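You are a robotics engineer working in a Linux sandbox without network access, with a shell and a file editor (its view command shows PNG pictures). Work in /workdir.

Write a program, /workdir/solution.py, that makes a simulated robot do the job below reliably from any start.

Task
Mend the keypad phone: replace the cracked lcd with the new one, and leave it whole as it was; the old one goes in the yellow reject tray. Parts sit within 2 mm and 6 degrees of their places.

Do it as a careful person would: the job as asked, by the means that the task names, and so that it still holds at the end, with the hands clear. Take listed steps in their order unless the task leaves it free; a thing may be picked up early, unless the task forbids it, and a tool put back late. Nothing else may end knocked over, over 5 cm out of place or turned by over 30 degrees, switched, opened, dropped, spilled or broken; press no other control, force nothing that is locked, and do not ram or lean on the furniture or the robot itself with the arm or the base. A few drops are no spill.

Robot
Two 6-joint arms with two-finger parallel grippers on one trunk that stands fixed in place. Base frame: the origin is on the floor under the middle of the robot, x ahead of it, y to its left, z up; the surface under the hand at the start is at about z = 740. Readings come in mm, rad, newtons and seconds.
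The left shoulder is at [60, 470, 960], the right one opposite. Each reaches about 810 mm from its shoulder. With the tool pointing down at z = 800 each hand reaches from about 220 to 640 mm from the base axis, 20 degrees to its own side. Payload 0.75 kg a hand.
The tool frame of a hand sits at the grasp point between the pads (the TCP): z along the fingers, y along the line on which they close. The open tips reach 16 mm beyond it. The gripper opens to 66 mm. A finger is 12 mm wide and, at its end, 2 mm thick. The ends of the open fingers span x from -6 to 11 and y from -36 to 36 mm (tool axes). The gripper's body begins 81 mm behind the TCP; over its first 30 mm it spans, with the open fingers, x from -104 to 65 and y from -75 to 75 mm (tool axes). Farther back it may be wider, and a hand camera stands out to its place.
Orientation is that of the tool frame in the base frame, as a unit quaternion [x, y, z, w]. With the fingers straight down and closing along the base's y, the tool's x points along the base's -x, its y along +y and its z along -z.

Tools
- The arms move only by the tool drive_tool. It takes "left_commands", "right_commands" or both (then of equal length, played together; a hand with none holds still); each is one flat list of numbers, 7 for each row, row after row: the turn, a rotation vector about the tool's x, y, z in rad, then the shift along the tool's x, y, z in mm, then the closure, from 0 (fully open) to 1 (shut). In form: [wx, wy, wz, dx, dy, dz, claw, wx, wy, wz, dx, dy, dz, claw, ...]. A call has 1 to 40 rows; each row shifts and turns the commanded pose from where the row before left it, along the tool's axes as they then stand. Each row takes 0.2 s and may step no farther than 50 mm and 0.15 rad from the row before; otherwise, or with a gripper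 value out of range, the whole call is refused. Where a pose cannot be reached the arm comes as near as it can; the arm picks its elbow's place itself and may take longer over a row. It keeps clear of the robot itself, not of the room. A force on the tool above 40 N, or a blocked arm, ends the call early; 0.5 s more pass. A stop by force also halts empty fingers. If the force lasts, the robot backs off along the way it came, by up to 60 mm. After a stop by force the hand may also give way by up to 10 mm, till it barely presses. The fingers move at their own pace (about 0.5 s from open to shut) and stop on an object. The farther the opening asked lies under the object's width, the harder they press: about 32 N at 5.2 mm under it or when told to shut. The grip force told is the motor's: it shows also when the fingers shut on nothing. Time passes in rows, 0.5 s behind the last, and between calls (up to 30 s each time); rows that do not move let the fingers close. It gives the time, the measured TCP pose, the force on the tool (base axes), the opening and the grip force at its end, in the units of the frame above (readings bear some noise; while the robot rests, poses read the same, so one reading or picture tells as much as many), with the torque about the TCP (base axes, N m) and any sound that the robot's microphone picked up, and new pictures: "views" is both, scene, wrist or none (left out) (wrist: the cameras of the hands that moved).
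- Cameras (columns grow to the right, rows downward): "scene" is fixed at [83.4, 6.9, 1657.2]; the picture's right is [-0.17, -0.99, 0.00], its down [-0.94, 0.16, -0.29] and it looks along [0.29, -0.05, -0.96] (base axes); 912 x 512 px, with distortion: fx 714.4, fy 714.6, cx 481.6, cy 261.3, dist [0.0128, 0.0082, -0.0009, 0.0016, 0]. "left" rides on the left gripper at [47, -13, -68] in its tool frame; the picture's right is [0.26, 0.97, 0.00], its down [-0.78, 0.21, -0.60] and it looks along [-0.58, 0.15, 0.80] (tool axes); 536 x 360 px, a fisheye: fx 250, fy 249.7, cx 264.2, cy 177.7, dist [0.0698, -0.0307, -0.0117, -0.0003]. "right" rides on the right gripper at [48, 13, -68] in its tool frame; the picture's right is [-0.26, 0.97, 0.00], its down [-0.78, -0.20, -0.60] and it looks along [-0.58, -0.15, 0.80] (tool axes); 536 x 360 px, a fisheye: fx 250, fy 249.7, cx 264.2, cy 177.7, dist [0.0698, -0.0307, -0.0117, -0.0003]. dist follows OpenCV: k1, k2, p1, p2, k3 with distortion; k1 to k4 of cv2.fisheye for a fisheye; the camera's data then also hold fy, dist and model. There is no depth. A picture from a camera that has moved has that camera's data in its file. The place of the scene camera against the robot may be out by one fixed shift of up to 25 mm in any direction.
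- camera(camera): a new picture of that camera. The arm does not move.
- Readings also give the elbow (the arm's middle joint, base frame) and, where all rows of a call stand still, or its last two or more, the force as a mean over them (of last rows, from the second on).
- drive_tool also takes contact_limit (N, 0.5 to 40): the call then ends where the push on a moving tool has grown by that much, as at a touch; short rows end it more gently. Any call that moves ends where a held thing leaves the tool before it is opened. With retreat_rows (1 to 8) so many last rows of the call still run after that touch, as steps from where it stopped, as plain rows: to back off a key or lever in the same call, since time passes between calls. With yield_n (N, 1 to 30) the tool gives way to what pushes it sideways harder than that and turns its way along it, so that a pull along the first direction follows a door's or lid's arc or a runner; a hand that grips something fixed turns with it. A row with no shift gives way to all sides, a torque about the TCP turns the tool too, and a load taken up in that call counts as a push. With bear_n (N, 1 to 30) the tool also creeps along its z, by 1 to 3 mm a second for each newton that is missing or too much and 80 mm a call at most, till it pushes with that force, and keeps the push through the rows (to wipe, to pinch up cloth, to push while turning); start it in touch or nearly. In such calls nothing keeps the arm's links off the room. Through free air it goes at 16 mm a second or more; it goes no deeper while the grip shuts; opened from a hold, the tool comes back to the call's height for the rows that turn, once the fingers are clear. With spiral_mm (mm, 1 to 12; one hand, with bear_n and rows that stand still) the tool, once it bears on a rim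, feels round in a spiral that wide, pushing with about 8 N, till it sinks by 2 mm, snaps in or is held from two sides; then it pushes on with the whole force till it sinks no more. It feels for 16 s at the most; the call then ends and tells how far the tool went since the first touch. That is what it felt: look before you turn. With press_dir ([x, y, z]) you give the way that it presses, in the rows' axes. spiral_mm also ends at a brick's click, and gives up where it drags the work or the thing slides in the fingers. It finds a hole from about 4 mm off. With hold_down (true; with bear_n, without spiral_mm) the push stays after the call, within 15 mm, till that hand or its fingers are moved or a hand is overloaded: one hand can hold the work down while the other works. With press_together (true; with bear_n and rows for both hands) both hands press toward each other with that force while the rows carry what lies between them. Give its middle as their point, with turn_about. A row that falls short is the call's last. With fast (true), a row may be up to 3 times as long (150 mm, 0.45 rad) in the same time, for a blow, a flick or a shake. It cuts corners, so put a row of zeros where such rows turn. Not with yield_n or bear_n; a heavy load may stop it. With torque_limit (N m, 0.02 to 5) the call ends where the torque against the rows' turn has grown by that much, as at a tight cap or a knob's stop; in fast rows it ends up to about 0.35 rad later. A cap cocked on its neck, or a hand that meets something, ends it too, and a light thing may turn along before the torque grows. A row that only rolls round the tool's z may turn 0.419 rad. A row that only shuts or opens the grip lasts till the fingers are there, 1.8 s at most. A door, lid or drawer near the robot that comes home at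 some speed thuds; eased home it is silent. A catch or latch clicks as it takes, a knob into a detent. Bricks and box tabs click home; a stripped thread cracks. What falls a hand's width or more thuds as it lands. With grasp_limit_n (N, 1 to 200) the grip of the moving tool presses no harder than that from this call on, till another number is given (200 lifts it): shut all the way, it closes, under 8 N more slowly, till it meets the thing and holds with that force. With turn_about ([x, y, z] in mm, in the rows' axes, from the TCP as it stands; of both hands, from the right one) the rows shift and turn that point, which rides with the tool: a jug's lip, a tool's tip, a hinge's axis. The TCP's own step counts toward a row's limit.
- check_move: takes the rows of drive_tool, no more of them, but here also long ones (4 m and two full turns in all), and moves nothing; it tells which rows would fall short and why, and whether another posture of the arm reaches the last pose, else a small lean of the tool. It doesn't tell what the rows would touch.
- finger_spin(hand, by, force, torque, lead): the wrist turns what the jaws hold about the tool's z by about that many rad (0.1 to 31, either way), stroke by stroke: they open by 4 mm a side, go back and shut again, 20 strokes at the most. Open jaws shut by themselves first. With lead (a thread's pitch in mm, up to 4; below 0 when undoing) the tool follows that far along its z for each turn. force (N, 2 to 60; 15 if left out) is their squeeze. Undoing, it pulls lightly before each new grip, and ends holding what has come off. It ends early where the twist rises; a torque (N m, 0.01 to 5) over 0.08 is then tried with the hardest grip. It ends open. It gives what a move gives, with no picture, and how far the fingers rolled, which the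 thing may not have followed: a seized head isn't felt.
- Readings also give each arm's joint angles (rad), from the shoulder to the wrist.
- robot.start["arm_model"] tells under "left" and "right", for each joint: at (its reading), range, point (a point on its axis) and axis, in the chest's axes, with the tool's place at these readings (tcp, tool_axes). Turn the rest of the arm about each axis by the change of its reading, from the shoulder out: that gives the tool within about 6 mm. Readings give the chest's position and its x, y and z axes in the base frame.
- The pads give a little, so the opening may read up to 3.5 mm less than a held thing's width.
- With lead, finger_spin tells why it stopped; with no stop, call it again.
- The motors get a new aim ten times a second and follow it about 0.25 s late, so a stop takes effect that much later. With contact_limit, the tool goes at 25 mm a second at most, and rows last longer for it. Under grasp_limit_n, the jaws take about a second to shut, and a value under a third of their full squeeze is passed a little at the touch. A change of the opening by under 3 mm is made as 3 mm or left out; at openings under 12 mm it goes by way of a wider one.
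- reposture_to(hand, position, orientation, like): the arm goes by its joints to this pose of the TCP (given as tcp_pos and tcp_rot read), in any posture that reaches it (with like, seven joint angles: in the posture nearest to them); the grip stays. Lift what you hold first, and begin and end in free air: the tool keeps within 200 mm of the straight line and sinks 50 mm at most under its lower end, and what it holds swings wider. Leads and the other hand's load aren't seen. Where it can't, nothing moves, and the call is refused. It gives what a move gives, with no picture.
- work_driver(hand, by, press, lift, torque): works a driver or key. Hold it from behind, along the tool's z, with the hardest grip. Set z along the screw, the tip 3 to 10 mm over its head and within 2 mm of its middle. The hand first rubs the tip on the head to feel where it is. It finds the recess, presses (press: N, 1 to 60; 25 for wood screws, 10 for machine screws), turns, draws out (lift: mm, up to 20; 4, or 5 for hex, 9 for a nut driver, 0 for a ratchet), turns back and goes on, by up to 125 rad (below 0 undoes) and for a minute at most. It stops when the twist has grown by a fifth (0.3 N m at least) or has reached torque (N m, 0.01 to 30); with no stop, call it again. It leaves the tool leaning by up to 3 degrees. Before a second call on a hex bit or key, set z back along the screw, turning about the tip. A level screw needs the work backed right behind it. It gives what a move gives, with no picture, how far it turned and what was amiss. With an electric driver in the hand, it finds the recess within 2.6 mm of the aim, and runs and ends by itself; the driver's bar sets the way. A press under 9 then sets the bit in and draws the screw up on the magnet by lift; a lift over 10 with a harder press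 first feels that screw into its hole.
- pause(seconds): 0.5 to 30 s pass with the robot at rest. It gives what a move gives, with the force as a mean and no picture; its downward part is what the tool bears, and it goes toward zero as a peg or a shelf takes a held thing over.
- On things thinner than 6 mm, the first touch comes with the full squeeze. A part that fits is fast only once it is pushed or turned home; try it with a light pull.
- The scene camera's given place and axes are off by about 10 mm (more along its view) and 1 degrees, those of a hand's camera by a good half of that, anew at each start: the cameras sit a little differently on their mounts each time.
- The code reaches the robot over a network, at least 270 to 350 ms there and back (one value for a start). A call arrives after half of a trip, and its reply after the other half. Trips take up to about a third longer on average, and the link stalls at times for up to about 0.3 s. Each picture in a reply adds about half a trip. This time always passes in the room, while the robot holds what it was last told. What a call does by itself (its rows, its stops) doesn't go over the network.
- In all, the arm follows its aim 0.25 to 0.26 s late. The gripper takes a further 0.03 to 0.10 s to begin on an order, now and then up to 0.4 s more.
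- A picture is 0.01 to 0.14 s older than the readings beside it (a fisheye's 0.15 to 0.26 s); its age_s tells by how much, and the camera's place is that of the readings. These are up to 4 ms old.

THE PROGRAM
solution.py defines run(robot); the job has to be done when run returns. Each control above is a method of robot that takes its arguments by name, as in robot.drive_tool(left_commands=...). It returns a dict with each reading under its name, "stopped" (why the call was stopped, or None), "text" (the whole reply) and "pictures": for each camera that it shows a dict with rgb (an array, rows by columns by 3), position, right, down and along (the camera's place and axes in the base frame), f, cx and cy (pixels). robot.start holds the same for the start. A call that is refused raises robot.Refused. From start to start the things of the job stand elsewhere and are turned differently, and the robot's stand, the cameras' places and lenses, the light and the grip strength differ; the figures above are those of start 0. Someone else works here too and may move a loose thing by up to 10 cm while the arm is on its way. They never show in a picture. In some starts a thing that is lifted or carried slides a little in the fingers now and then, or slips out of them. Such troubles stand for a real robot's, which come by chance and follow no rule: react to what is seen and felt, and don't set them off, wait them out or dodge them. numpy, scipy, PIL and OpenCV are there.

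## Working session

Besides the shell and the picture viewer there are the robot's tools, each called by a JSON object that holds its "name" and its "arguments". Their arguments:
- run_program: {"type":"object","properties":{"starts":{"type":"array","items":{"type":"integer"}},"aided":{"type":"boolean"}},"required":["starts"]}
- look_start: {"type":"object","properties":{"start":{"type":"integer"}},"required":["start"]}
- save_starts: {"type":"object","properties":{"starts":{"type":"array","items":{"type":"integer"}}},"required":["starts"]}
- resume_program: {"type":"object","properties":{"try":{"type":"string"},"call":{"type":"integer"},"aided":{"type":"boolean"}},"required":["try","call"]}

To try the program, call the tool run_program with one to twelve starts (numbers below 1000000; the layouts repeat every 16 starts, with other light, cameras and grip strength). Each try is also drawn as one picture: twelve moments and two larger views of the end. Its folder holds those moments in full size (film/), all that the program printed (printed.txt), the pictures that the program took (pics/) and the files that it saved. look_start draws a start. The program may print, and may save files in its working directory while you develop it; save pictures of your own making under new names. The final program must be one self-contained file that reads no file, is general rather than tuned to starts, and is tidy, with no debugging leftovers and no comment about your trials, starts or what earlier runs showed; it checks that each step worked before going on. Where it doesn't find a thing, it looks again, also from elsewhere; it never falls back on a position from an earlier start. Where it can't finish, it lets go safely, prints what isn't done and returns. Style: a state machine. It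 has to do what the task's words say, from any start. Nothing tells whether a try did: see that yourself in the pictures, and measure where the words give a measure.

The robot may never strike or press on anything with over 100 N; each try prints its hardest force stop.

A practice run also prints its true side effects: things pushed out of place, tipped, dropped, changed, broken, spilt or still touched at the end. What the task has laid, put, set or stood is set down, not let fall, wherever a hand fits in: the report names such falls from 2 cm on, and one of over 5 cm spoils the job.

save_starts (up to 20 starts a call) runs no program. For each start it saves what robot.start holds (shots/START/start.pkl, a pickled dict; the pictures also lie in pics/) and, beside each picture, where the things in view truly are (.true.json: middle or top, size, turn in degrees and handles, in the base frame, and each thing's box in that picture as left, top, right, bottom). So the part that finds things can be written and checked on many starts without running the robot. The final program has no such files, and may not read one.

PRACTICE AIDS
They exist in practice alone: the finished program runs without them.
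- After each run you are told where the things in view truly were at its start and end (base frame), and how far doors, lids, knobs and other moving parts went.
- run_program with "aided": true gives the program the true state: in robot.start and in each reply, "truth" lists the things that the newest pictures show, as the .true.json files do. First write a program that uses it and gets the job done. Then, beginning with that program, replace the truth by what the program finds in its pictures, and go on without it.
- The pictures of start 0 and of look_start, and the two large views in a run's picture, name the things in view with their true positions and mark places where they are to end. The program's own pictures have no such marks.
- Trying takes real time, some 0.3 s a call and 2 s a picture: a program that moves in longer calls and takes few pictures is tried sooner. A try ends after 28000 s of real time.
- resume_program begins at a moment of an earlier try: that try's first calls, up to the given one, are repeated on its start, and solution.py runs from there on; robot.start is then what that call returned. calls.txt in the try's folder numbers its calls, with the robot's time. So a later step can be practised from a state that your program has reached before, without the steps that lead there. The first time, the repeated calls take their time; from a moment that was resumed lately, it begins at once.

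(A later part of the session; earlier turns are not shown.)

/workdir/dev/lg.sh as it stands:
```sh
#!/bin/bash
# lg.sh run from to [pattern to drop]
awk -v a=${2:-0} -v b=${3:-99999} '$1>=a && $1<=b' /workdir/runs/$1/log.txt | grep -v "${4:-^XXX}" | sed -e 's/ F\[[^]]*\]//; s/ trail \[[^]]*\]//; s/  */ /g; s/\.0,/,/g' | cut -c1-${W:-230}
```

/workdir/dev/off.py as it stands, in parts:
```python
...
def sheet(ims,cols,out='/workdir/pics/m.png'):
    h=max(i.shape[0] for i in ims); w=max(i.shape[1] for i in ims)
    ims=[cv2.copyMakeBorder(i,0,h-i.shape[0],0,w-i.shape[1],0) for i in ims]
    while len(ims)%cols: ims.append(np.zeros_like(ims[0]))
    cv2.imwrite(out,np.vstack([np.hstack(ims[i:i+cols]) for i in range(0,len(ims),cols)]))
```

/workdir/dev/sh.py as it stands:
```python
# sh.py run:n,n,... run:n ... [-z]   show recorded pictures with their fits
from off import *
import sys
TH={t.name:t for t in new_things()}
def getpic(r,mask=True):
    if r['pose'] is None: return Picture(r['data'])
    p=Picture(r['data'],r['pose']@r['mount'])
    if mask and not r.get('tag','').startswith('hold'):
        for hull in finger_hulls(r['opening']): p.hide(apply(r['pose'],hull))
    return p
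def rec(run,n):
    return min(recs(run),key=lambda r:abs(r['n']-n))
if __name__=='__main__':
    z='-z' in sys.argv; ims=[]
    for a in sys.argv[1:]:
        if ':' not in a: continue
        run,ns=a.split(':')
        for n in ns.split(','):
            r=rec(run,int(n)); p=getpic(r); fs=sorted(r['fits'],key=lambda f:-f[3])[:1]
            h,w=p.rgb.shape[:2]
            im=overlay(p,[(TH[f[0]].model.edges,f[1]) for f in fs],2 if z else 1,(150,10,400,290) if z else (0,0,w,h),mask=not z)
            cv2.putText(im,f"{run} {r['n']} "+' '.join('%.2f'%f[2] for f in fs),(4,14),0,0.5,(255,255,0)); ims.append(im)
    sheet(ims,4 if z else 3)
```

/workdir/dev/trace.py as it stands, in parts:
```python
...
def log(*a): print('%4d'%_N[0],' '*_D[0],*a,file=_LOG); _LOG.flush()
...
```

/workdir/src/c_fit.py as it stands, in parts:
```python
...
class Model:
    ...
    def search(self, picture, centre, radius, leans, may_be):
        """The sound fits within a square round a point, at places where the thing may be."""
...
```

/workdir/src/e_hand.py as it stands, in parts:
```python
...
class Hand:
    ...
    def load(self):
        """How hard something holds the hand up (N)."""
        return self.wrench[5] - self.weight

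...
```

```bash
cd /workdir; dev/sum.sh 040_start17 | cut -c1-600; W=200 dev/lg.sh 040_start17 150 450 ' , \| \. ' | grep -v "=====" | head -130
```

```text
== 040_start17  449 end wall 341
   39:fas.l0 {69 DROPPED fascia TRUE [347.0, 76.0, 791.0] y-90.0 t0 [787.0, 794.0] -> TRUE [345.0, 84.0, 761.0] y-93.0 t47 [740.0, 782.0]} 
   MISHAP@69 test drop
   {76 LAYFLAT fascia [340.5 78.9 765.2] yaw -90.3 rp [47.0 -1.5]} {79 TAKE fascia left 90 28 slant 19} 
   MISHAP@124 the fascia leaned on something
   129:fas.l0 159:key.l0 {181 DROPPED key mat TRUE [342.0, 51.0, 791.0] y-90.0 t1 [787.0, 795.0] -> TRUE [307.0, 51.0, 744.0] y-91.0 t180 [740.0, 747.0]} 
   MISHAP@181 test drop
   {188 TURNOVER key mat [303.2 45.9 749.2] yaw 91.8 rp [0.1 1.6]} 191:key.l0 {224 TAKE key mat left 180 26 slant 25} 
   MISHAP@252 the key mat lay on its face
   {259 LAYFLAT key mat [324.4 37.3 762.9] yaw 44.1 rp [-6.7 -35.4]} {263 TAKE key mat right 0 20 slant 19} 
   MISHAP@289 the key mat leaned on something
   {294 TURNOVER key mat [282.6 11.3 749.5] yaw -36.5 rp [-1.0 -0.3]} 297:key.l0 {331 TAKE key mat left 0 26 slant 25} 
   MISHAP@366 the key mat lay on its face
   {373 LAYFLAT key mat [322.1 46.6 762.2] yaw 36.6 rp [-36.4 -8.4]} {376 TAKE key mat left 270 20 slant 18} 
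   MISHAP@383 the key mat has moved
   {388 LAYFLAT key mat [321.2 45.4 761.0] yaw 32.0 rp [-36.5 1.6]} {391 TAKE key mat left 270 20 slant 19} 
   MISHAP@413 the fingers did not get round the key mat
   {418 LAYFLAT key mat [320.8 45.2 760.7] yaw 31.9 rp [-36.5 2.4]} {421 TAKE key mat left 270 20 slant 18} !!430 stopped in row 4 (left hand): the force on the too 
   MISHAP@430 the left arm was stopped on its way
   !!432 stopped in row 4 (left hand): the force on the too 
   MISHAP@432 the left arm was stopped on its way
   !!434 stopped in row 4 (left hand): the force on the too 
   MISHAP@434 the left arm was stopped on its way
   !!436 stopped in row 4 (left hand): the force on the too 
   MISHAP@436 the left arm was stopped on its way
   !!438 stopped in row 4 (left hand): the force on the too 
   MISHAP@438 the left arm was stopped on its way
   !!440 stopped in row 4 (left hand): the force on the too 
   MISHAP@440 the left arm was stopped on its way
   !!442 stopped in row 4 (left hand): the force on the too 
   MISHAP@442 the left arm was stopped on its way
   !!444 stopped in row 4 (left hand): the force on the too 
   MISHAP@444 the left arm was stopped on its way
   !!446 stopped in row 3 (left hand): the force on the too 
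   MISHAP@446 the left arm was stopped on its way
   !!448 stopped in row 4 (left hand): the force on the too 
   MISHAP@448 the left arm was stopped on its way
   
   MISHAP@449 the left arm was stopped on its way
  
 151 touch True l [349.6 254.3 758.2] op 48.7 part [349.4 256.6 747.4] yaw -87.3 rp [-0.3 -1.0] load 6.0
 152 ease [0.1 0.0 -0.1][0.0 0.0 0.0] load 5.6
 154 lift l [350.0 252.1 778.3] op 60.8 by [0.4 -1.9 20.6][-0.6 -0.2 -0.2]
 155 SIGHT fascia 1.00/252 off 0.6 [349.3 256.0 747.5] yaw -87.4 rp [0.5 -0.8] tips [0.9 0.5 14.9] TRUE [350, 259, 743.0] y-90.0 t0 [740, 747.0]
 156 fly l [372.3 49.1 876.8] op 60.8 goal [375.4 45.2 883.3] floor 834 lane inf strain [538.5 -33.9]
 158 land l [374.3 46.2 861.0] op 65.7 miss [1.1 -1.0 2.3][0.1 -0.4 0.0]
 159 SIGHT key mat 0.99/194 off 2.4 [373.8 48.8 775.0] yaw -87.5 rp [-0.1 -1.2] tips [0.3 0.0 69.6] TRUE [376, 53, 772.0] y-90.0 t0 [768, 775.0]
 159 PICK key mat left tilt 0 strain [525.5 -34.3]
 161 land l [373.7 44.6 802.9] op 47.7 miss [0.3 0.9 1.2][0.1 0.4 -0.1]
 162 SIGHT key mat 0.97/191 off 1.2 [373.6 49.5 775.9] yaw -87.5 rp [-0.4 -1.8] tips [1.8 -0.2 10.5] TRUE [376, 53, 772.0] y-90.0 t0 [768, 775.0]
 163 land l [373.9 45.9 799.2] op 47.7 miss [-0.1 0.4 -1.1][-0.1 -0.0 0.5]
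 168 sink True l [373.2 46.9 788.4] op 47.7 miss [0.6 -0.6 0.7][-0.3 -0.3 0.2] load -1.0
 169 SIGHT key mat 0.93/183 off 0.7 [373.8 49.8 776.5] yaw -87.6 rp [-0.2 -1.9] tips [-0.6 -0.9 -4.4] TRUE [376, 53, 772.0] y-90.0 t0 [768, 775.0]
 170 lift l [371.6 49.0 798.0] op 47.7 by [-1.6 2.0 9.8][0.3 0.5 -0.0]
 171 land l [372.8 47.8 797.7] op 47.7 miss [1.2 -1.2 1.0][-0.3 -0.5 -0.1]
 174 sink True l [374.4 46.5 790.2] op 47.7 miss [-0.4 0.1 -0.5][-0.1 -0.1 -0.2] load 0.7
 175 SIGHT key mat 0.93/183 off 0.3 [373.8 49.6 776.2] yaw -87.5 rp [-0.2 -1.8] tips [-0.0 0.4 -2.3] TRUE [376, 53, 772.0] y-90.0 t0 [768, 775.0]
 176 open 0.0 l [374.0 46.3 789.8] op 33.8 33.0
 177 lift l [373.7 47.8 802.8] op 33.8 by [-0.3 1.5 13.0][0.4 -0.1 -0.0]
 178 glide l [340.1 44.2 808.5] op 33.8 by [-33.6 -3.6 5.7][-0.3 -0.3 -0.1] zerr 5.7 TRUE [376, 53, 772.0] y-90.0 t0 [768, 775.0]
 181 DROPPED key mat TRUE [342, 51, 791.0] y-90.0 t1 [787, 795.0] -> TRUE [307, 51, 744.0] y-91.0 t180 [740, 747.0]
 181 MISHAP test drop 
 182 lift l [339.3 46.0 831.5] op 65.7 by [-0.8 1.5 21.7][0.2 0.1 -0.0]
 183 fly l [340.0 48.9 844.5] op 65.7 goal [340.1 44.0 853.2] floor 834 lane inf strain [514.9 -31.2]
 184 land l [342.3 43.7 836.2] op 65.7 miss [-2.2 0.3 -3.0][0.4 0.4 -0.0]
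 185 SIGHT key mat(BACK) 0.12/-12x S 1.00/64 off 72.9 [303.9 44.5 748.8] yaw 91.9 rp [0.3 1.6] tips [-0.4 -38.0 71.3] TRUE [307, 51, 744.0] y-91.0 t180 [740, 747.0]
 186 fly l [299.9 51.0 839.1] op 65.7 goal [303.7 48.1 854.8] floor 834 lane inf strain [495.1 152.0]
 187 land l [302.2 46.9 834.6] op 65.7 miss [1.5 1.2 0.2][-0.2 0.1 0.3]
 188 SIGHT key mat(BACK) 1.00/68 S 0.18/17x S 1.00/68 off 1.4 [303.2 45.9 749.2] yaw 91.8 rp [0.1 1.6] tips [-4.1 1.2 69.0] TRUE [307, 51, 744.0] y-91.0 t180 [740, 747.0]
 188 TURNOVER key mat [303.2 45.9 749.2] yaw 91.8 rp [0.1 1.6]
 189 fly l [302.3 46.6 842.3] op 65.7 goal [303.3 42.3 855.2] floor 834 lane inf strain [499.1 -27.3]
 190 land l [304.4 42.8 834.4] op 65.7 miss [-1.1 -0.5 0.8][-0.0 0.2 -0.5]
 191 SIGHT key mat(BACK) 1.00/68 S 0.20/9x S 1.00/68 off 0.8 [303.4 46.5 749.0] yaw 91.9 rp [0.3 1.0] tips [-1.3 -0.4 69.2] TRUE [307, 51, 744.0] y-91.0 t180 [740, 747.0]
 191 PICK key mat left tilt 0 strain [488.4 -28.1]
 193 land l [301.8 43.6 778.3] op 51.8 miss [1.8 -0.4 -0.2][0.2 -0.2 0.3]
 194 SIGHT key mat(BACK) 1.00/68 off 0.9 [303.8 47.4 748.9] yaw 92.0 rp [0.2 1.1] tips [-0.5 2.3 12.9] TRUE [307, 51, 744.0] y-91.0 t180 [740, 747.0]
 195 land l [303.1 46.4 768.3] op 51.8 miss [0.8 -2.4 2.2][-0.5 -0.3 -0.3]
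 196 land l [303.7 45.1 769.1] op 51.8 miss [0.2 -1.1 1.4][-0.2 -0.0 -0.3]
 201 sink True l [304.2 44.0 761.8] op 51.8 miss [-0.3 0.0 -0.3][-0.2 -0.0 -0.2] load -0.1
 202 SIGHT key mat(BACK) 1.00/68 off 0.3 [303.8 47.5 749.0] yaw 91.8 rp [0.2 1.6] tips [-0.2 -0.2 -3.2] TRUE [307, 51, 744.0] y-91.0 t180 [740, 747.0]
 203 open 0.0 l [304.1 43.5 761.4] op 37.8 33.2
 204 lift l [304.8 42.6 777.9] op 37.8 by [0.7 -0.9 16.5][0.0 0.0 0.0]
 205 HOLD key mat 0.97/66 [0.4 -0.0 3.6] yaw -0.4 rp [0.0 0.5] TRUE [308, 50, 760.0] y-91.0 t180 [757, 764.0]
 206 fly l [293.9 71.7 813.3] op 37.8 goal [294.2 71.9 759.7] floor 824 lane 294 strain [464.9 -28.3]
 206 LOWER key mat [294.0 75.7 747.2] yaw 92.6 rp [0.2 1.5]
 207 land l [296.8 68.8 777.1] op 37.8 miss [-2.6 3.1 -3.4][0.7 0.4 0.5]
 212 sink True l [294.5 71.6 765.2] op 37.8 miss [-0.3 0.3 -0.5][0.4 0.2 0.1] load -0.1
 216 touch True l [293.2 72.4 761.2] op 37.8 part [293.0 76.2 748.7] yaw 92.6 rp [0.1 1.5] load 5.7
 217 ease [0.1 -0.1 0.1][0.0 0.0 0.0] load 1.8
 219 lift l [292.1 74.4 777.3] op 49.9 by [-1.2 2.0 16.1][0.6 0.4 -0.0]
 220 SIGHT key mat(BACK) 1.00/68 off 0.5 [293.2 75.7 749.0] yaw 92.7 rp [0.3 1.3] tips [1.5 1.2 12.8] 
 221 fly l [291.0 77.4 838.7] op 49.9 goal [293.4 72.1 855.0] floor 834 lane inf strain [468.9 -27.3]
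 223 land l [293.9 72.0 835.8] op 65.7 miss [-0.5 0.1 -0.8][0.0 0.0 -0.4]
 224 SIGHT key mat(BACK) 1.00/68 S 1.00/68 off 0.8 [292.8 74.9 748.8] yaw 92.7 rp [0.0 1.2] tips [-0.4 -0.7 69.8] 
 224 TAKE key mat left 180 26 slant 25
 226 land l [292.0 53.3 772.2] op 51.8 miss [2.1 -4.3 3.9][-0.9 -0.6 0.4]
 227 SIGHT key mat(BACK) 1.00/68 off 2.2 [291.4 76.3 746.9] yaw 92.2 rp [-0.7 1.3] tips [-13.4 0.2 12.0] 
 228 land l [294.0 47.3 768.6] op 51.8 miss [-1.7 3.0 -1.7][0.7 0.4 -0.3]
 229 land l [292.3 50.3 766.6] op 51.8 miss [0.0 0.0 0.3][-0.0 0.0 -0.2]
 232 sink True l [291.4 52.0 758.4] op 51.8 miss [0.9 -1.7 -0.5][-0.5 -0.2 -0.1] load 1.5
 233 SIGHT key mat(BACK) 1.00/68 off 0.4 [291.1 76.6 747.3] yaw 92.3 rp [-0.8 1.3] tips [-14.7 0.6 -2.1] 
 234 open 0.0 l [291.3 51.2 758.1] op 37.8 33.2
 235 lift l [290.2 51.3 773.4] op 37.8 by [-1.1 0.1 15.3][0.6 0.1 0.2]
 236 travel l [291.8 70.9 883.9] op 37.8 slant 78 miss [1.1 2.9 -1.9][-0.0 0.2 0.3]
 237 land l [288.6 74.2 856.4] op 37.8 miss [4.3 -0.4 1.6][-0.3 -0.5 0.3]
 247 sink True l [294.1 73.8 837.5] op 37.8 miss [-1.2 0.0 0.5][-0.0 0.5 -0.1] load -0.3
 248 ease [0.6 -0.8 0.8][-0.1 -0.0 -0.2] load -2.0
 251 lift l [301.1 110.2 868.6] op 49.9 by [6.3 -4.1 26.3][-1.0 -1.3 -0.0]
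 252 MISHAP the key mat lay on its face 
 253 fly l [298.1 70.3 856.0] op 49.9 goal [293.0 71.3 853.2] floor 834 lane inf strain [472.4 -28.0]
 255 land l [297.8 70.3 836.3] op 65.7 miss [-4.8 1.0 -3.1][0.5 0.5 -0.2]
 256 SIGHT key mat(BACK) 0.06/-25x S 0.65/44x L 0.91/62 off 84.1 [326.0 41.0 765.6] yaw 43.3 rp [-5.8 -34.5] tips [32.4 37.8 48.7] TRUE [329, 44, 758.0] y41.0 t143 [739, 777.0]
 257 fly l [325.9 46.1 868.5] op 65.7 goal [328.7 43.5 871.6] floor 834 lane inf strain [514.1 101.4]
 258 land l [327.8 42.6 853.0] op 65.7 miss [0.9 0.9 -1.4][-0.1 -0.1 -0.0]
 259 SIGHT key mat(BACK) 1.00/68 S 0.23/45x S 0.37/13x off 3.8 [324.4 37.3 762.9] yaw 44.1 rp [-6.7 -35.4] tips [44.7 -6.6 58.3] TRUE [329, 44, 758.0] y41.0 t143 [739, 777.0]
 259 LAYFLAT key mat [324.4 37.3 762.9] yaw 44.1 rp [-6.7 -35.4]
 260 fly l [233.5 430.0 1028.4] op 65.7 goal [230.0 430.0 1030.0] floor 844 lane inf strain [321.9 12.2]
 261 fly r [326.9 36.4 862.7] op 66.0 goal [327.0 39.8 868.9] floor 834 lane inf strain [578.1 -18.3]
 262 land r [327.5 38.7 846.1] op 66.0 miss [-0.5 1.1 2.8][-0.0 -0.2 0.0]
 263 SIGHT key mat(BACK) 0.99/67 S 0.19/22x S 0.17/34x S 0.22/43x S 0.37/19x off 14.1 [323.7 50.0 763.1] yaw 41.8 rp [-4.7 -37.8] tips [34.3 -16.9 56.3] TRUE [329, 44, 758.0] y41.0 t143 [739, 777.0]
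 263 TAKE key mat right 0 20 slant 19
 265 land r [319.3 51.2 794.0] op 52.1 miss [1.5 -1.6 -0.3][0.2 0.0 -0.2]
 266 SIGHT key mat(BACK) 0.90/61 off 1.8 [322.8 48.3 762.6] yaw 42.2 rp [-5.1 -37.9] tips [9.5 1.7 11.4] TRUE [329, 44, 758.0] y41.0 t143 [739, 777.0]
 267 land r [321.0 49.0 787.4] op 52.1 miss [0.6 0.0 -0.8][0.1 0.0 0.2]
 271 sink True r [320.6 47.5 775.8] op 52.1 miss [1.0 1.5 1.8][0.4 -0.1 0.2] load 0.3
 272 SIGHT key mat(BACK) 0.85/58 off 0.4 [322.6 47.9 762.6] yaw 42.2 rp [-5.1 -38.1] tips [-2.3 -0.4 -2.3] TRUE [329, 44, 758.0] y41.0 t143 [739, 777.0]
 273 open 0.0 r [320.5 47.7 775.5] op 37.8 33.1
 274 lift r [320.8 46.3 789.6] op 37.8 by [0.3 -1.4 14.1][0.1 -0.1 0.0]
 275 fly r [279.6 21.0 828.1] op 37.8 goal [280.9 23.5 768.1] floor 832 lane 279 strain [543.4 -103.2]
 275 LOWER key mat [279.1 25.0 755.2] yaw -37.4 rp [0.3 -20.4]
 276 land r [280.6 23.0 780.8] op 37.8 miss [0.3 0.5 1.3][-0.2 0.1 -0.0]
 279 sink True r [280.1 21.7 772.8] op 37.8 miss [0.8 1.8 0.3][0.2 -0.2 -0.0] load 0.2
 285 touch True r [280.9 22.9 769.1] op 37.8 part [279.2 24.4 756.2] yaw -37.4 rp [0.4 -20.3] load 5.5
 286 ease [0.2 0.3 0.1][0.1 -0.0 0.0] load 0.7
 288 lift r [281.0 21.7 785.6] op 49.9 by [-0.7 -1.1 16.6][-0.3 0.2 -0.1]
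 289 SIGHT key mat(BACK) 1.00/68 off 17.1 [281.9 22.8 748.5] yaw -37.5 rp [1.0 1.0] tips [-4.0 -0.9 21.5] TRUE [286, 17, 744.0] y-39.0 t180 [740, 747.0]
 289 MISHAP the key mat leaned on something 
 290 lift r [280.5 20.8 806.9] op 49.9 by [-0.6 -1.1 20.8][-0.4 0.3 -0.0]
 291 fly r [232.7 -428.8 1035.2] op 49.9 goal [230.0 -430.0 1030.0] floor 844 lane inf strain [328.0 -13.3]
 292 fly l [281.8 21.8 849.7] op 65.7 goal [284.8 20.6 854.5] floor 834 lane inf strain [508.6 26.5]
 293 land l [283.5 18.5 834.6] op 65.7 miss [1.3 2.1 -0.1][0.2 0.2 -0.2]
 294 SIGHT key mat(BACK) 1.00/68 S 0.28/30x S 1.00/68 off 12.4 [282.6 11.3 749.5] yaw -36.5 rp [-1.0 -0.3] tips [-6.9 5.3 68.9] TRUE [286, 17, 744.0] y-39.0 t180 [740, 747.0]
 294 TURNOVER key mat [282.6 11.3 749.5] yaw -36.5 rp [-1.0 -0.3]
 295 fly l [285.6 14.4 849.8] op 65.7 goal [285.5 9.1 855.5] floor 834 lane inf strain [517.4 26.8]
 296 land l [286.7 12.1 834.1] op 65.7 miss [-1.2 -3.0 1.4][-0.1 0.1 0.3]
 297 SIGHT key mat(BACK) 1.00/68 S 1.00/68 S 0.28/16x off 0.5 [282.1 11.3 749.5] yaw -36.4 rp [-1.1 -0.2] tips [-0.3 2.2 68.3] TRUE [286, 17, 744.0] y-39.0 t180 [740, 747.0]
 297 PICK key mat left tilt 0 strain [510.0 27.1]
 299 land l [284.1 9.2 778.8] op 51.8 miss [1.1 0.3 -0.3][-0.1 0.1 0.0]
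 300 SIGHT key mat(BACK) 1.00/68 off 1.0 [282.4 12.3 749.4] yaw -36.4 rp [-1.4 -0.3] tips [-0.5 -2.0 13.0] TRUE [286, 17, 744.0] y-39.0 t180 [740, 747.0]
 301 land l [284.5 10.4 769.2] op 51.8 miss [0.9 0.1 1.8][-0.5 -0.3 0.0]
 307 sink True l [285.2 11.5 761.3] op 51.8 miss [0.2 -1.0 0.7][-0.2 -0.2 0.2] load 0.7
 308 SIGHT key mat(BACK) 1.00/65 off 0.3 [282.6 12.2 749.4] yaw -36.4 rp [-0.9 -0.5] tips [-1.2 0.6 -4.3] TRUE [286, 17, 744.0] y-39.0 t180 [740, 747.0]
 309 open 0.0 l [285.2 11.5 760.1] op 37.8 32.7
 310 lift l [286.2 11.1 777.0] op 37.8 by [1.0 -0.4 16.9][-0.4 -0.1 0.1]
 311 HOLD key mat 0.99/58 [0.9 0.1 5.1] yaw 0.1 rp [0.5 -0.5] TRUE [287, 16, 760.0] y-39.0 t180 [757, 764.0]
 312 fly l [284.8 76.1 812.4] op 37.8 goal [286.4 73.1 758.1] floor 823 lane 286 strain [462.2 -27.9]
 312 LOWER key mat [286.0 75.7 747.2] yaw -87.4 rp [-1.4 -0.9]
 313 land l [287.0 72.4 775.3] op 37.8 miss [-0.6 0.7 -3.2][0.3 0.2 -0.1]
 319 sink True l [286.8 73.1 762.8] op 37.8 miss [-0.4 0.0 0.3][0.3 0.2 -0.1] load -0.8
 323 touch True l [286.9 73.1 759.6] op 37.8 part [286.6 75.6 748.7] yaw -87.2 rp [-1.0 -1.4] load 8.9
 324 ease [0.4 -0.6 0.0][-0.2 0.1 0.2] load 7.5
 326 lift l [286.8 73.8 775.5] op 49.9 by [-0.7 1.2 16.3][0.2 0.2 -0.2]
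 327 SIGHT key mat(BACK) 1.00/68 off 1.2 [287.2 74.5 749.2] yaw -87.0 rp [-0.2 -1.2] tips [-2.3 -0.7 10.7] TRUE [289, 79, 744.0] y-90.0 t180 [740, 747.0]
 328 fly l [284.2 77.9 839.6] op 49.9 goal [287.4 70.9 855.2] floor 834 lane inf strain [464.1 -26.9]
 330 land l [287.9 70.5 834.5] op 65.7 miss [-0.5 0.4 0.7][0.4 -0.1 -0.0]
 331 SIGHT key mat(BACK) 1.00/68 S 0.28/33x S 1.00/68 off 1.0 [286.2 73.5 749.0] yaw -87.0 rp [-0.1 -1.1] tips [0.6 1.2 69.2] TRUE [289, 79, 744.0] y-90.0 t180 [740, 747.0]
 331 TAKE key mat left 0 26 slant 25
 333 land l [286.2 51.6 773.2] op 51.8 miss [1.3 -4.1 3.1][-0.5 -0.4 -0.0]
 334 SIGHT key mat(BACK) 1.00/68 off 3.1 [285.1 75.1 746.3] yaw -87.5 rp [0.7 -1.3] tips [13.8 0.0 12.6] TRUE [289, 79, 744.0] y-90.0 t180 [740, 747.0]
 335 land l [288.4 46.8 767.9] op 51.8 miss [-2.3 2.3 -1.6][0.2 0.0 -0.1]
```

```bash
cd /workdir; awk '$1>=383 && $1<=440' runs/040_start17/log.txt | sed 's/  */ /g' | cut -c1-330; grep -n "" runs/040_start17/calls.txt | sed -n '425,436p' | cut -c1-400; cd dev; python3 - <<'E'
from sh import *
ims=[]
for n in (388,394,401,411,424,428):
    r=rec('040_start17',n); im=r['data']['rgb'][:,:,::-1].copy(); cv2.putText(im,f"{r['n']}",(4,14),0,0.5,(255,255,0)); ims.append(im)
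sheet(ims,3)
E
```

```text
 383 SIGHT key mat(BACK) 1.00/68 off 6.8 [320.7 47.5 758.7] yaw 32.1 rp [-39.9 0.7] tips [-0.4 -5.6 1.3] TRUE [325.0, 50.0, 754.0] y29.0 t141 [739.0, 769.0]
 383 MISHAP the key mat has moved 
 383 ===== recover t 696.8 wall 287 cpu 35
 384 lift l [319.8 47.1 801.6] F[-0.2 -0.1 -5.3] op 59.8 by [0.2 2.7 22.1][0.3 0.2 0.2]
 384 ===== mat_off t 699.5 wall 288 cpu 35
 385 fly l [323.1 52.2 859.6] F[-4.1 7.7 0.3] op 59.8 goal [323.7 49.4 864.7] floor 834 lane inf strain [505.1 89.8]
 387 land l [324.8 49.4 845.1] F[1.5 -1.2 2.9] op 65.7 miss [-1.1 0.0 -0.4][0.2 -0.2 0.1] trail [3.0 -0.5 -0.6]
 388 SIGHT key mat(BACK) 0.96/65 S 0.13/20x S 0.93/63 off 3.5 [321.2 45.4 761.0] yaw 32.0 rp [-36.5 1.6] tips [-0.4 -39.0 55.5] TRUE [325.0, 50.0, 754.0] y29.0 t141 [739.0, 769.0]
 388 LAYFLAT key mat [321.2 45.4 761.0] yaw 32.0 rp [-36.5 1.6]
 389 fly l [322.3 46.3 857.3] F[-3.1 5.4 -0.4] op 65.7 goal [323.1 42.4 867.0] floor 834 lane inf strain [511.6 0.8]
 390 land l [324.2 42.9 846.4] F[0.3 -0.9 2.8] op 65.7 miss [-1.1 -0.5 0.6][-0.2 0.1 -0.4] trail [1.9 -1.0 -0.0]
 391 SIGHT key mat(BACK) 1.00/68 S 0.18/8x S 0.81/55 off 3.3 [321.0 46.9 758.7] yaw 31.7 rp [-38.5 0.4] tips [0.2 -45.4 55.1] TRUE [325.0, 50.0, 754.0] y29.0 t141 [739.0, 769.0]
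 391 TAKE key mat left 270 20 slant 19
 393 land l [319.3 48.7 790.1] F[0.4 -0.5 2.7] op 59.8 miss [0.4 0.6 -0.7][-0.1 0.1 0.1] trail [2.2 -0.5 -0.8]
 394 SIGHT key mat(BACK) 1.00/68 off 1.6 [321.5 48.1 759.2] yaw 32.0 rp [-39.7 0.7] tips [-1.8 -8.8 11.0] TRUE [325.0, 50.0, 754.0] y29.0 t141 [739.0, 769.0]
 395 land l [321.2 46.1 785.5] F[-4.4 4.3 15.2] op 59.2 miss [0.9 1.3 -4.5][0.8 -0.0 -0.2] trail [3.2 0.9 -5.2]
 397 sink False l [321.4 45.4 784.6] F[-10.7 13.2 25.6] op 59.5 miss [0.7 2.0 -12.6][0.8 0.4 -0.5] load 10.4
 398 SIGHT key mat(BACK) 1.00/68 off 0.4 [321.9 48.0 759.2] yaw 31.8 rp [-40.1 1.2] tips [-2.1 -9.1 4.3] TRUE [325.0, 50.0, 754.0] y29.0 t141 [739.0, 769.0]
 399 lift l [321.0 46.1 793.1] F[2.5 -4.2 -4.1] op 59.8 by [-0.5 0.7 8.5][0.3 -0.0 -0.2]
 400 land l [321.1 47.4 784.7] F[-8.7 10.6 23.1] op 59.5 miss [1.5 0.0 -3.7][0.1 -0.1 -0.6] trail [4.6 0.9 -9.0]
 401 sink False l [321.2 47.4 784.5] F[-15.3 19.0 29.7] op 59.5 miss [1.4 0.0 -12.5][0.1 -0.1 -0.6] load 6.6
 402 SIGHT key mat(BACK) 1.00/68 off 0.5 [321.6 47.8 758.8] yaw 31.6 rp [-40.0 1.4] tips [-1.0 -7.9 5.6] TRUE [325.0, 50.0, 754.0] y29.0 t141 [739.0, 769.0]
 403 lift l [321.4 46.5 806.9] F[0.4 -1.3 -5.3] op 59.8 by [0.1 -0.8 22.4][-0.4 -0.2 0.1]
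 404 land l [320.3 47.6 787.8] F[-3.0 4.9 3.4] op 59.8 miss [1.9 -0.4 -7.2][-0.2 -0.1 -0.5] trail [6.6 0.5 -16.1]
 406 sink False l [320.5 45.8 784.6] F[-8.8 10.9 16.4] op 59.5 miss [1.7 1.4 -13.0][0.3 -0.2 -0.6] load 13.0
 407 SIGHT key mat(BACK) 1.00/68 off 0.4 [321.4 48.1 759.0] yaw 31.7 rp [-40.0 1.3] tips [-2.7 -8.8 4.7] TRUE [325.0, 50.0, 754.0] y29.0 t141 [739.0, 769.0]
 408 lift l [320.9 43.7 800.7] F[0.3 -1.5 -4.7] op 59.8 by [0.3 -2.0 16.1][-0.7 -0.3 -0.5]
 409 land l [324.1 45.6 787.6] F[-5.5 7.5 12.2] op 59.5 miss [-2.0 2.0 -6.8][0.8 0.1 -0.0] trail [4.6 2.5 -23.0]
 410 land l [321.5 46.1 785.0] F[-8.5 11.0 22.5] op 59.5 miss [0.6 1.5 -4.2][0.2 -0.1 -0.3] trail [5.2 3.9 -27.2]
 411 sink False l [321.7 45.4 785.3] F[-12.6 17.2 33.5] op 59.5 miss [0.4 2.2 -13.5][0.7 -0.2 -1.2] load 11.0
 412 SIGHT key mat(BACK) 1.00/68 off 0.5 [321.3 47.6 759.2] yaw 31.6 rp [-39.5 1.6] tips [-1.6 -9.6 4.8] TRUE [324.0, 50.0, 754.0] y29.0 t142 [739.0, 769.0]
 413 lift l [321.2 46.9 788.8] F[0.1 -0.5 -4.4] op 59.8 by [-0.5 1.5 3.5][0.5 -0.1 -0.6]
 413 MISHAP the fingers did not get round the key mat 
 413 ===== recover t 753.0 wall 313 cpu 37
 414 lift l [321.5 47.6 804.8] F[1.7 -3.0 -4.3] op 59.8 by [0.3 0.7 16.0][0.1 -0.5 -0.6]
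 414 ===== mat_off t 755.3 wall 313 cpu 37
 415 fly l [322.8 54.3 853.0] F[-5.0 7.9 0.1] op 59.8 goal [324.4 49.5 865.2] floor 834 lane inf strain [501.4 88.7]
 417 land l [325.7 50.7 837.7] F[0.1 -1.0 3.1] op 65.7 miss [-1.3 -1.2 7.5][-0.1 0.4 0.2] trail [3.9 2.8 -19.7]
 418 SIGHT key mat(BACK) 0.94/64 S 0.14/18x S 0.94/64 off 2.9 [320.8 45.2 760.7] yaw 31.9 rp [-36.5 2.4] tips [0.9 -34.4 50.2] TRUE [324.0, 50.0, 754.0] y29.0 t142 [739.0, 769.0]
 418 LAYFLAT key mat [320.8 45.2 760.7] yaw 31.9 rp [-36.5 2.4]
 419 fly l [321.4 47.9 852.5] F[-1.8 2.6 -3.7] op 65.7 goal [322.7 42.2 866.7] floor 834 lane inf strain [510.8 0.2]
 420 land l [324.6 42.7 846.5] F[0.7 -1.0 3.1] op 65.7 miss [-1.9 -0.5 0.2][-0.1 0.1 -0.1] trail [2.1 2.3 -19.6]
 421 SIGHT key mat(BACK) 1.00/68 S 0.76/52x off 3.0 [320.5 46.6 758.7] yaw 31.6 rp [-38.3 1.0] tips [0.1 -45.7 55.1] TRUE [324.0, 50.0, 754.0] y29.0 t142 [739.0, 769.0]
 421 TAKE key mat left 270 20 slant 18
 423 land l [317.6 46.1 789.4] F[0.6 -1.0 2.5] op 59.8 miss [1.8 2.9 -0.1][0.2 -0.2 0.4] trail [3.8 5.2 -19.6]
 424 SIGHT key mat(BACK) 1.00/68 off 1.6 [321.1 47.9 759.1] yaw 31.8 rp [-39.5 1.5] tips [-4.7 -9.5 9.8] TRUE [324.0, 50.0, 754.0] y29.0 t142 [739.0, 769.0]
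 425 land l [321.2 46.6 785.4] F[-3.1 2.9 11.9] op 59.8 miss [0.7 0.7 -4.5][0.2 0.1 0.0] trail [4.5 5.9 -24.1]
 426 sink False l [321.4 46.1 785.1] F[-7.2 8.5 23.1] op 59.5 miss [0.5 1.2 -13.2][0.5 0.1 -0.4] load 11.2
 427 SIGHT key mat(BACK) 1.00/68 off 0.6 [321.3 47.4 758.9] yaw 31.7 rp [-39.3 1.5] tips [-1.3 -8.7 5.6] TRUE [324.0, 50.0, 754.0] y29.0 t142 [739.0, 769.0]
 428 lift l [321.1 47.4 795.5] F[2.5 -5.3 -4.5] op 59.8 by [-0.3 1.3 10.5][-0.0 -0.3 0.0]
 429 land l [321.0 50.6 784.5] F[-10.3 13.0 22.1] op 59.5 miss [1.1 -3.9 -3.9][-0.3 -0.2 -0.8] trail [5.6 2.0 -28.0]
 430 !! stopped in row 4 (left hand): the force on the tool passed its limit at 40 N (the readings are from after the stop); the commanded pose is now the measured one ['stopped in row 4 (left hand): the force on the tool passed its limit at 40 N (the readings are from after the stop); the commanded pose is now the measured one'
 430 MISHAP the left arm was stopped on its way 
 430 ===== recover t 788.5 wall 327 cpu 39
 432 !! stopped in row 4 (left hand): the force on the tool passed its limit at 40 N (the readings are from after the stop); the commanded pose is now the measured one ['stopped in row 4 (left hand): the force on the tool passed its limit at 40 N (the readings are from after the stop); the commanded pose is now the measured one'
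 432 MISHAP the left arm was stopped on its way 
 432 ===== recover t 791.1 wall 329 cpu 39
 434 !! stopped in row 4 (left hand): the force on the tool passed its limit at 47 N (the readings are from after the stop); the commanded pose is now the measured one ['stopped in row 4 (left hand): the force on the tool passed its limit at 47 N (the readings are from after the stop); the commanded pose is now the measured one'
 434 MISHAP the left arm was stopped on its way 
 434 ===== recover t 793.7 wall 330 cpu 39
 436 !! stopped in row 4 (left hand): the force on the tool passed its limit at 43 N (the readings are from after the stop); the commanded pose is now the measured one ['stopped in row 4 (left hand): the force on the tool passed its limit at 43 N (the readings are from after the stop); the commanded pose is now the measured one'
 436 MISHAP the left arm was stopped on its way 
 436 ===== recover t 796.4 wall 331 cpu 39
 438 !! stopped in row 4 (left hand): the force on the tool passed its limit at 41 N (the readings are from after the stop); the commanded pose is now the measured one ['stopped in row 4 (left hand): the force on the tool passed its limit at 41 N (the readings are from after the stop); the commanded pose is now the measured one'
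 438 MISHAP the left arm was stopped on its way 
 438 ===== recover t 799.0 wall 332 cpu 40
 440 !! stopped in row 4 (left hand): the force on the tool passed its limit at 42 N (the readings are from after the stop); the commanded pose is now the measured one ['stopped in row 4 (left hand): the force on the tool passed its limit at 42 N (the readings are from after the stop); the commanded pose is now the measured one'
 440 MISHAP the left arm was stopped on its way 
 440 ===== withdraw t 801.7 wall 334 cpu 40
 440 ===== recover t 801.7 wall 334 cpu 40
425:425 780.4 s drive_tool
426:426 781.7 s drive_tool
427:427 782.8 s drive_tool
428:428 785.1 s drive_tool
429:429 786.7 s drive_tool
430:430 788.5 s drive_tool
431:431 789.6 s reposture_to
432:432 791.1 s drive_tool
433:433 792.2 s reposture_to
434:434 793.7 s drive_tool
435:435 794.9 s reposture_to
436:436 796.4 s drive_tool
```

View /workdir/runs/040_start17/film.png

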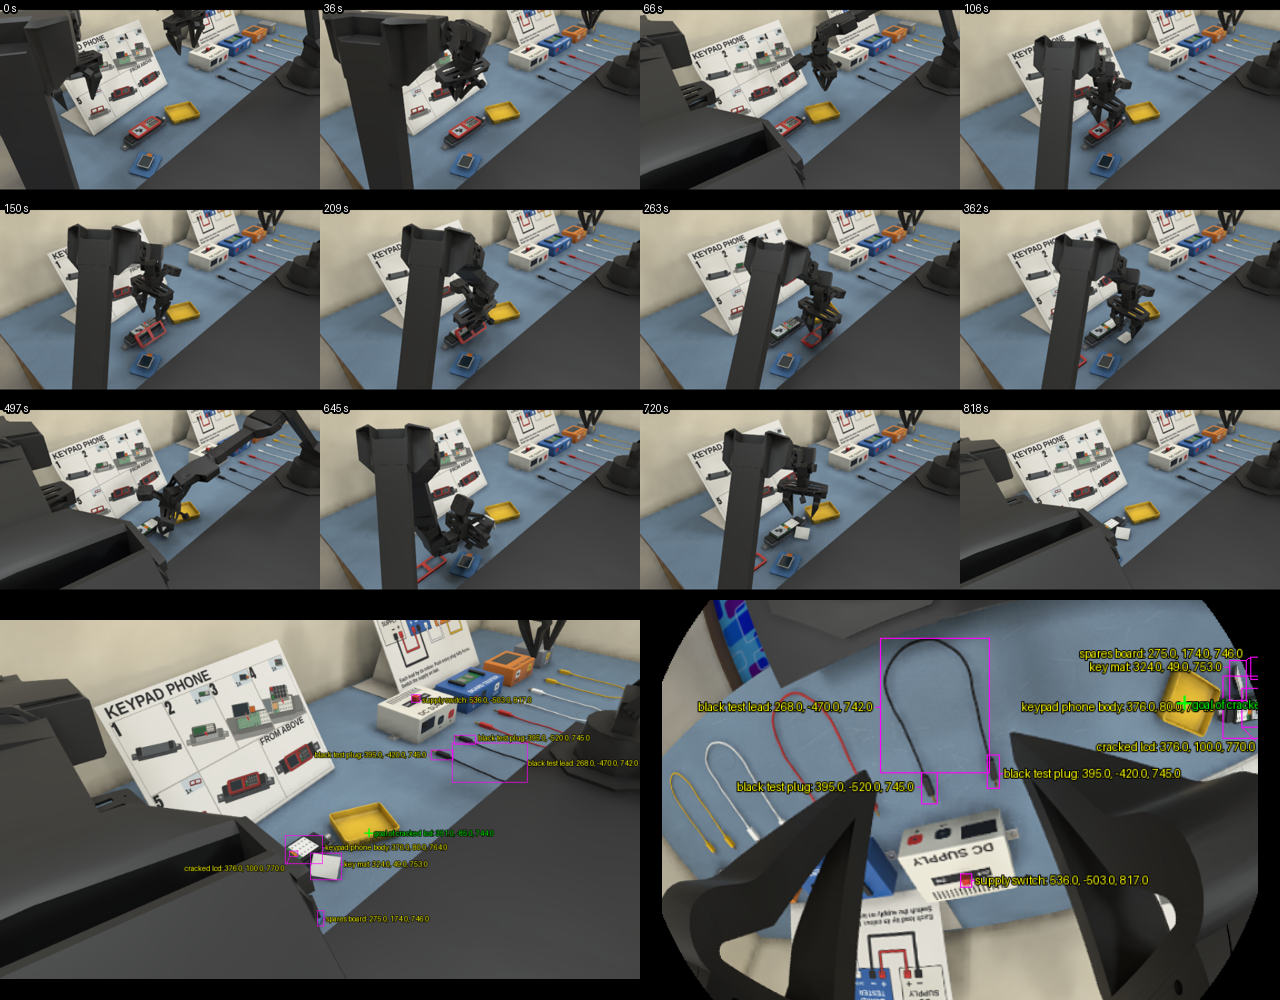

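```bash
cd /workdir; python3 - <<'E'
import glob,re,numpy as np
rows=[]
for f in glob.glob('runs/03[3-9]_*/log.txt')+glob.glob('runs/040_*/log.txt'):
    for l in open(f):
        m=re.search(r'^\s*(\d+)\s+land (l|r) \[(.*?)\] F\[(.*?)\] op (\S+) miss \[(.*?)\].*trail \[(.*?)\]',l)
        if m: rows.append((f,int(m.group(1)),*map(float,m.group(4).split()),*map(float,m.group(6).split()),*map(float,m.group(7).split())))
A=np.array([r[2:] for r in rows]); print(len(A))
for i,n in enumerate('Fx Fy Fz mx my mz tx ty tz'.split()): print(n,np.percentile(A[:,i],[0,0.1,1,10,50,90,99,99.5,99.9,100]).round(1))
for r in rows:
    if r[4]>5.5 or r[10]<-7: print(r[0][5:-8],*r[1:])
E
```

```text
2078
Fx [-10.3  -8.5  -5.2  -2.    0.7   2.1   5.    5.5   6.4   8.8]
Fy [-11.3 -10.1  -6.1  -2.1  -0.2   2.8   8.6  10.5  11.8  13. ]
Fz [-1.3 -0.4  0.3  1.5  2.4  3.2  4.8 12.4 22.  23.1]
mx [-5.3 -4.8 -3.6 -1.8  0.1  1.9  3.7  4.   4.9  5. ]
my [-6.4 -5.5 -4.  -1.8 -0.   1.8  3.9  4.6  6.3  6.6]
mz [-16.2 -14.5  -9.8  -3.3   0.2   3.3   9.9  11.6  13.8  14.6]
tx [-2.9 -2.3 -1.5 -0.2  1.4  3.5  5.4  5.9  7.1  7.4]
ty [-7.1 -6.9 -5.9 -3.2 -0.5  2.8  5.3  5.9  6.5  8.2]
tz [-28.  -24.   -1.8   1.6   4.2   8.6  14.4  15.2  17.2  19.5]
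035_start8 480 2.9 -3.1 11.2 -0.1 0.3 -1.7 1.3 -3.6 1.5
035_start8 502 -2.9 3.7 10.0 -0.9 0.6 -1.0 0.5 -2.9 0.5
035_start8 656 -0.6 4.0 14.2 0.2 0.3 -5.1 1.3 -1.9 -1.0
034_start28 247 -5.4 -9.3 10.8 -0.3 4.2 -0.9 1.5 5.3 2.8
034_start28 255 -6.4 -10.3 12.6 0.5 3.3 -1.4 1.9 4.1 2.5
034_start28 266 -3.3 -3.5 17.0 -1.2 0.5 -8.1 1.5 1.5 -4.6
034_start28 276 -4.5 -5.2 21.4 -2.9 0.7 -10.0 -1.1 2.0 -7.1
034_start28 286 -5.3 -6.1 21.0 -4.1 -0.4 -9.7 -1.7 0.2 -7.0
034_start28 296 -5.3 -4.9 16.0 -1.3 0.1 -7.8 0.1 0.8 -4.9
034_start28 306 -3.4 -2.7 19.7 -3.0 0.5 -10.0 -1.5 1.5 -6.4
039_start21 192 -1.8 2.6 6.0 -1.3 2.6 -5.3 0.7 -1.8 2.1
039_start21 199 -2.0 1.2 6.7 0.8 1.8 -0.1 2.9 -0.6 1.9
039_start21 206 -2.2 1.3 7.1 0.8 -1.2 -1.8 3.6 -1.8 0.1
040_start17 395 -4.4 4.3 15.2 0.9 1.3 -4.5 3.2 0.9 -5.2
040_start17 400 -8.7 10.6 23.1 1.5 0.0 -3.7 4.6 0.9 -9.0
040_start17 404 -3.0 4.9 3.4 1.9 -0.4 -7.2 6.6 0.5 -16.1
040_start17 409 -5.5 7.5 12.2 -2.0 2.0 -6.8 4.6 2.5 -23.0
040_start17 410 -8.5 11.0 22.5 0.6 1.5 -4.2 5.2 3.9 -27.2
040_start17 417 0.1 -1.0 3.1 -1.3 -1.2 7.5 3.9 2.8 -19.7
040_start17 420 0.7 -1.0 3.1 -1.9 -0.5 0.2 2.1 2.3 -19.6
040_start17 423 0.6 -1.0 2.5 1.8 2.9 -0.1 3.8 5.2 -19.6
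040_start17 425 -3.1 2.9 11.9 0.7 0.7 -4.5 4.5 5.9 -24.1
040_start17 429 -10.3 13.0 22.1 1.1 -3.9 -3.9 5.6 2.0 -28.0
```

```bash
cd /workdir; cat dev/e21b.py | head -50; ls runs/038_start0; head -c 3500 runs/038_start0/printed.txt; python3 - <<'E'
import pickle
s=pickle.load(open('/workdir/shots/0/start.pkl','rb'))
m=s['arm_model']['left']
for k,v in m.items(): print(k,v)
E
```

```text
def run(robot):
    L=Hand(robot,'left'); R=Hand(robot,'right')
    for h,s in((L,1),(R,-1)):
        h.anchor(); h.travel(shift(230,430*s,1030)@DOWN); f=h.calibrate(); log(h.side,f.share,f.count,pp(h.mount))
    o=robot.camera(camera='scene')
    n=truth(o,'new lcd') or truth(robot.start,'new lcd'); t=truth(o,'reject tray') or truth(robot.start,'reject tray'); w=truth(o,'fascia') or truth(robot.start,'fascia')
    if n:
        P=lying(*n['centre'][:2],757,n['yaw'])@shift(-7,0,0)
        L.travel(shift(230,430,930)@DOWN@turn('z',-45),P@grasp(0,130)); snap(L,'n130')
        L.travel(P@grasp(0,60)); snap(L,'n60'); L.set_opening(48); L.land(P@grasp(0,22)); snap(L,'n20')
        L.travel(P@grasp(0,130),shift(230,430,1030)@DOWN)
    if t:
        P=lying(*t['centre'][:2],762,90)
        R.travel(shift(230,-430,930)@DOWN@turn('z',45),P@grasp(0,130)); snap(R,'t130')
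        R.travel(P@grasp(0,60)); snap(R,'t60'); R.set_opening(36); R.land(P@grasp(0,22)); snap(R,'t20'); R.travel(P@grasp(0,130),shift(230,-430,1030)@DOWN)
calls.txt
cm.txt
film
film.png
pics
printed.txt
solution.py
[[-175.0, 175.0], [-104.0, 70.0], [0.0, 0.0], [2.0, 178.0], [-175.0, 175.0], [-105.0, 126.0], [-175.0, 175.0]]
at [0.88401, 0.16703, 0.0, 1.38073, 0.00297, 1.61024, 0.88034]
range [[-3.05433, 3.05433], [-1.81514, 1.22173], [0.0, 0.0], [0.03491, 3.10669], [-3.05433, 3.05433], [-1.8326, 2.19911], [-3.05433, 3.05433]]
point [[60.0, 470.0, -48.0], [60.0, 470.0, 0.0], [60.0, 470.0, 0.0], [128.8, 386.0, 285.9], [255.6, 231.4, 290.5], [319.0, 154.1, 292.8], [317.7, 155.2, 188.1]]
axis [[0.0, 0.0, -1.0], [0.7733, 0.634, 0.0], [0.0, 0.0, 0.0], [0.7733, 0.634, 0.0], [-0.6338, 0.7731, -0.023], [0.7734, 0.634, -0.003], [0.0127, -0.0107, 0.9999]]
slides [False, False, False, False, False, False, False]
tcp [316.5, 156.2, 93.1]
tool_axes [[-0.9999, 0.0029, 0.012], [0.003, 0.9999, 0.0107], [-0.0119, 0.0107, -0.9999]]
```

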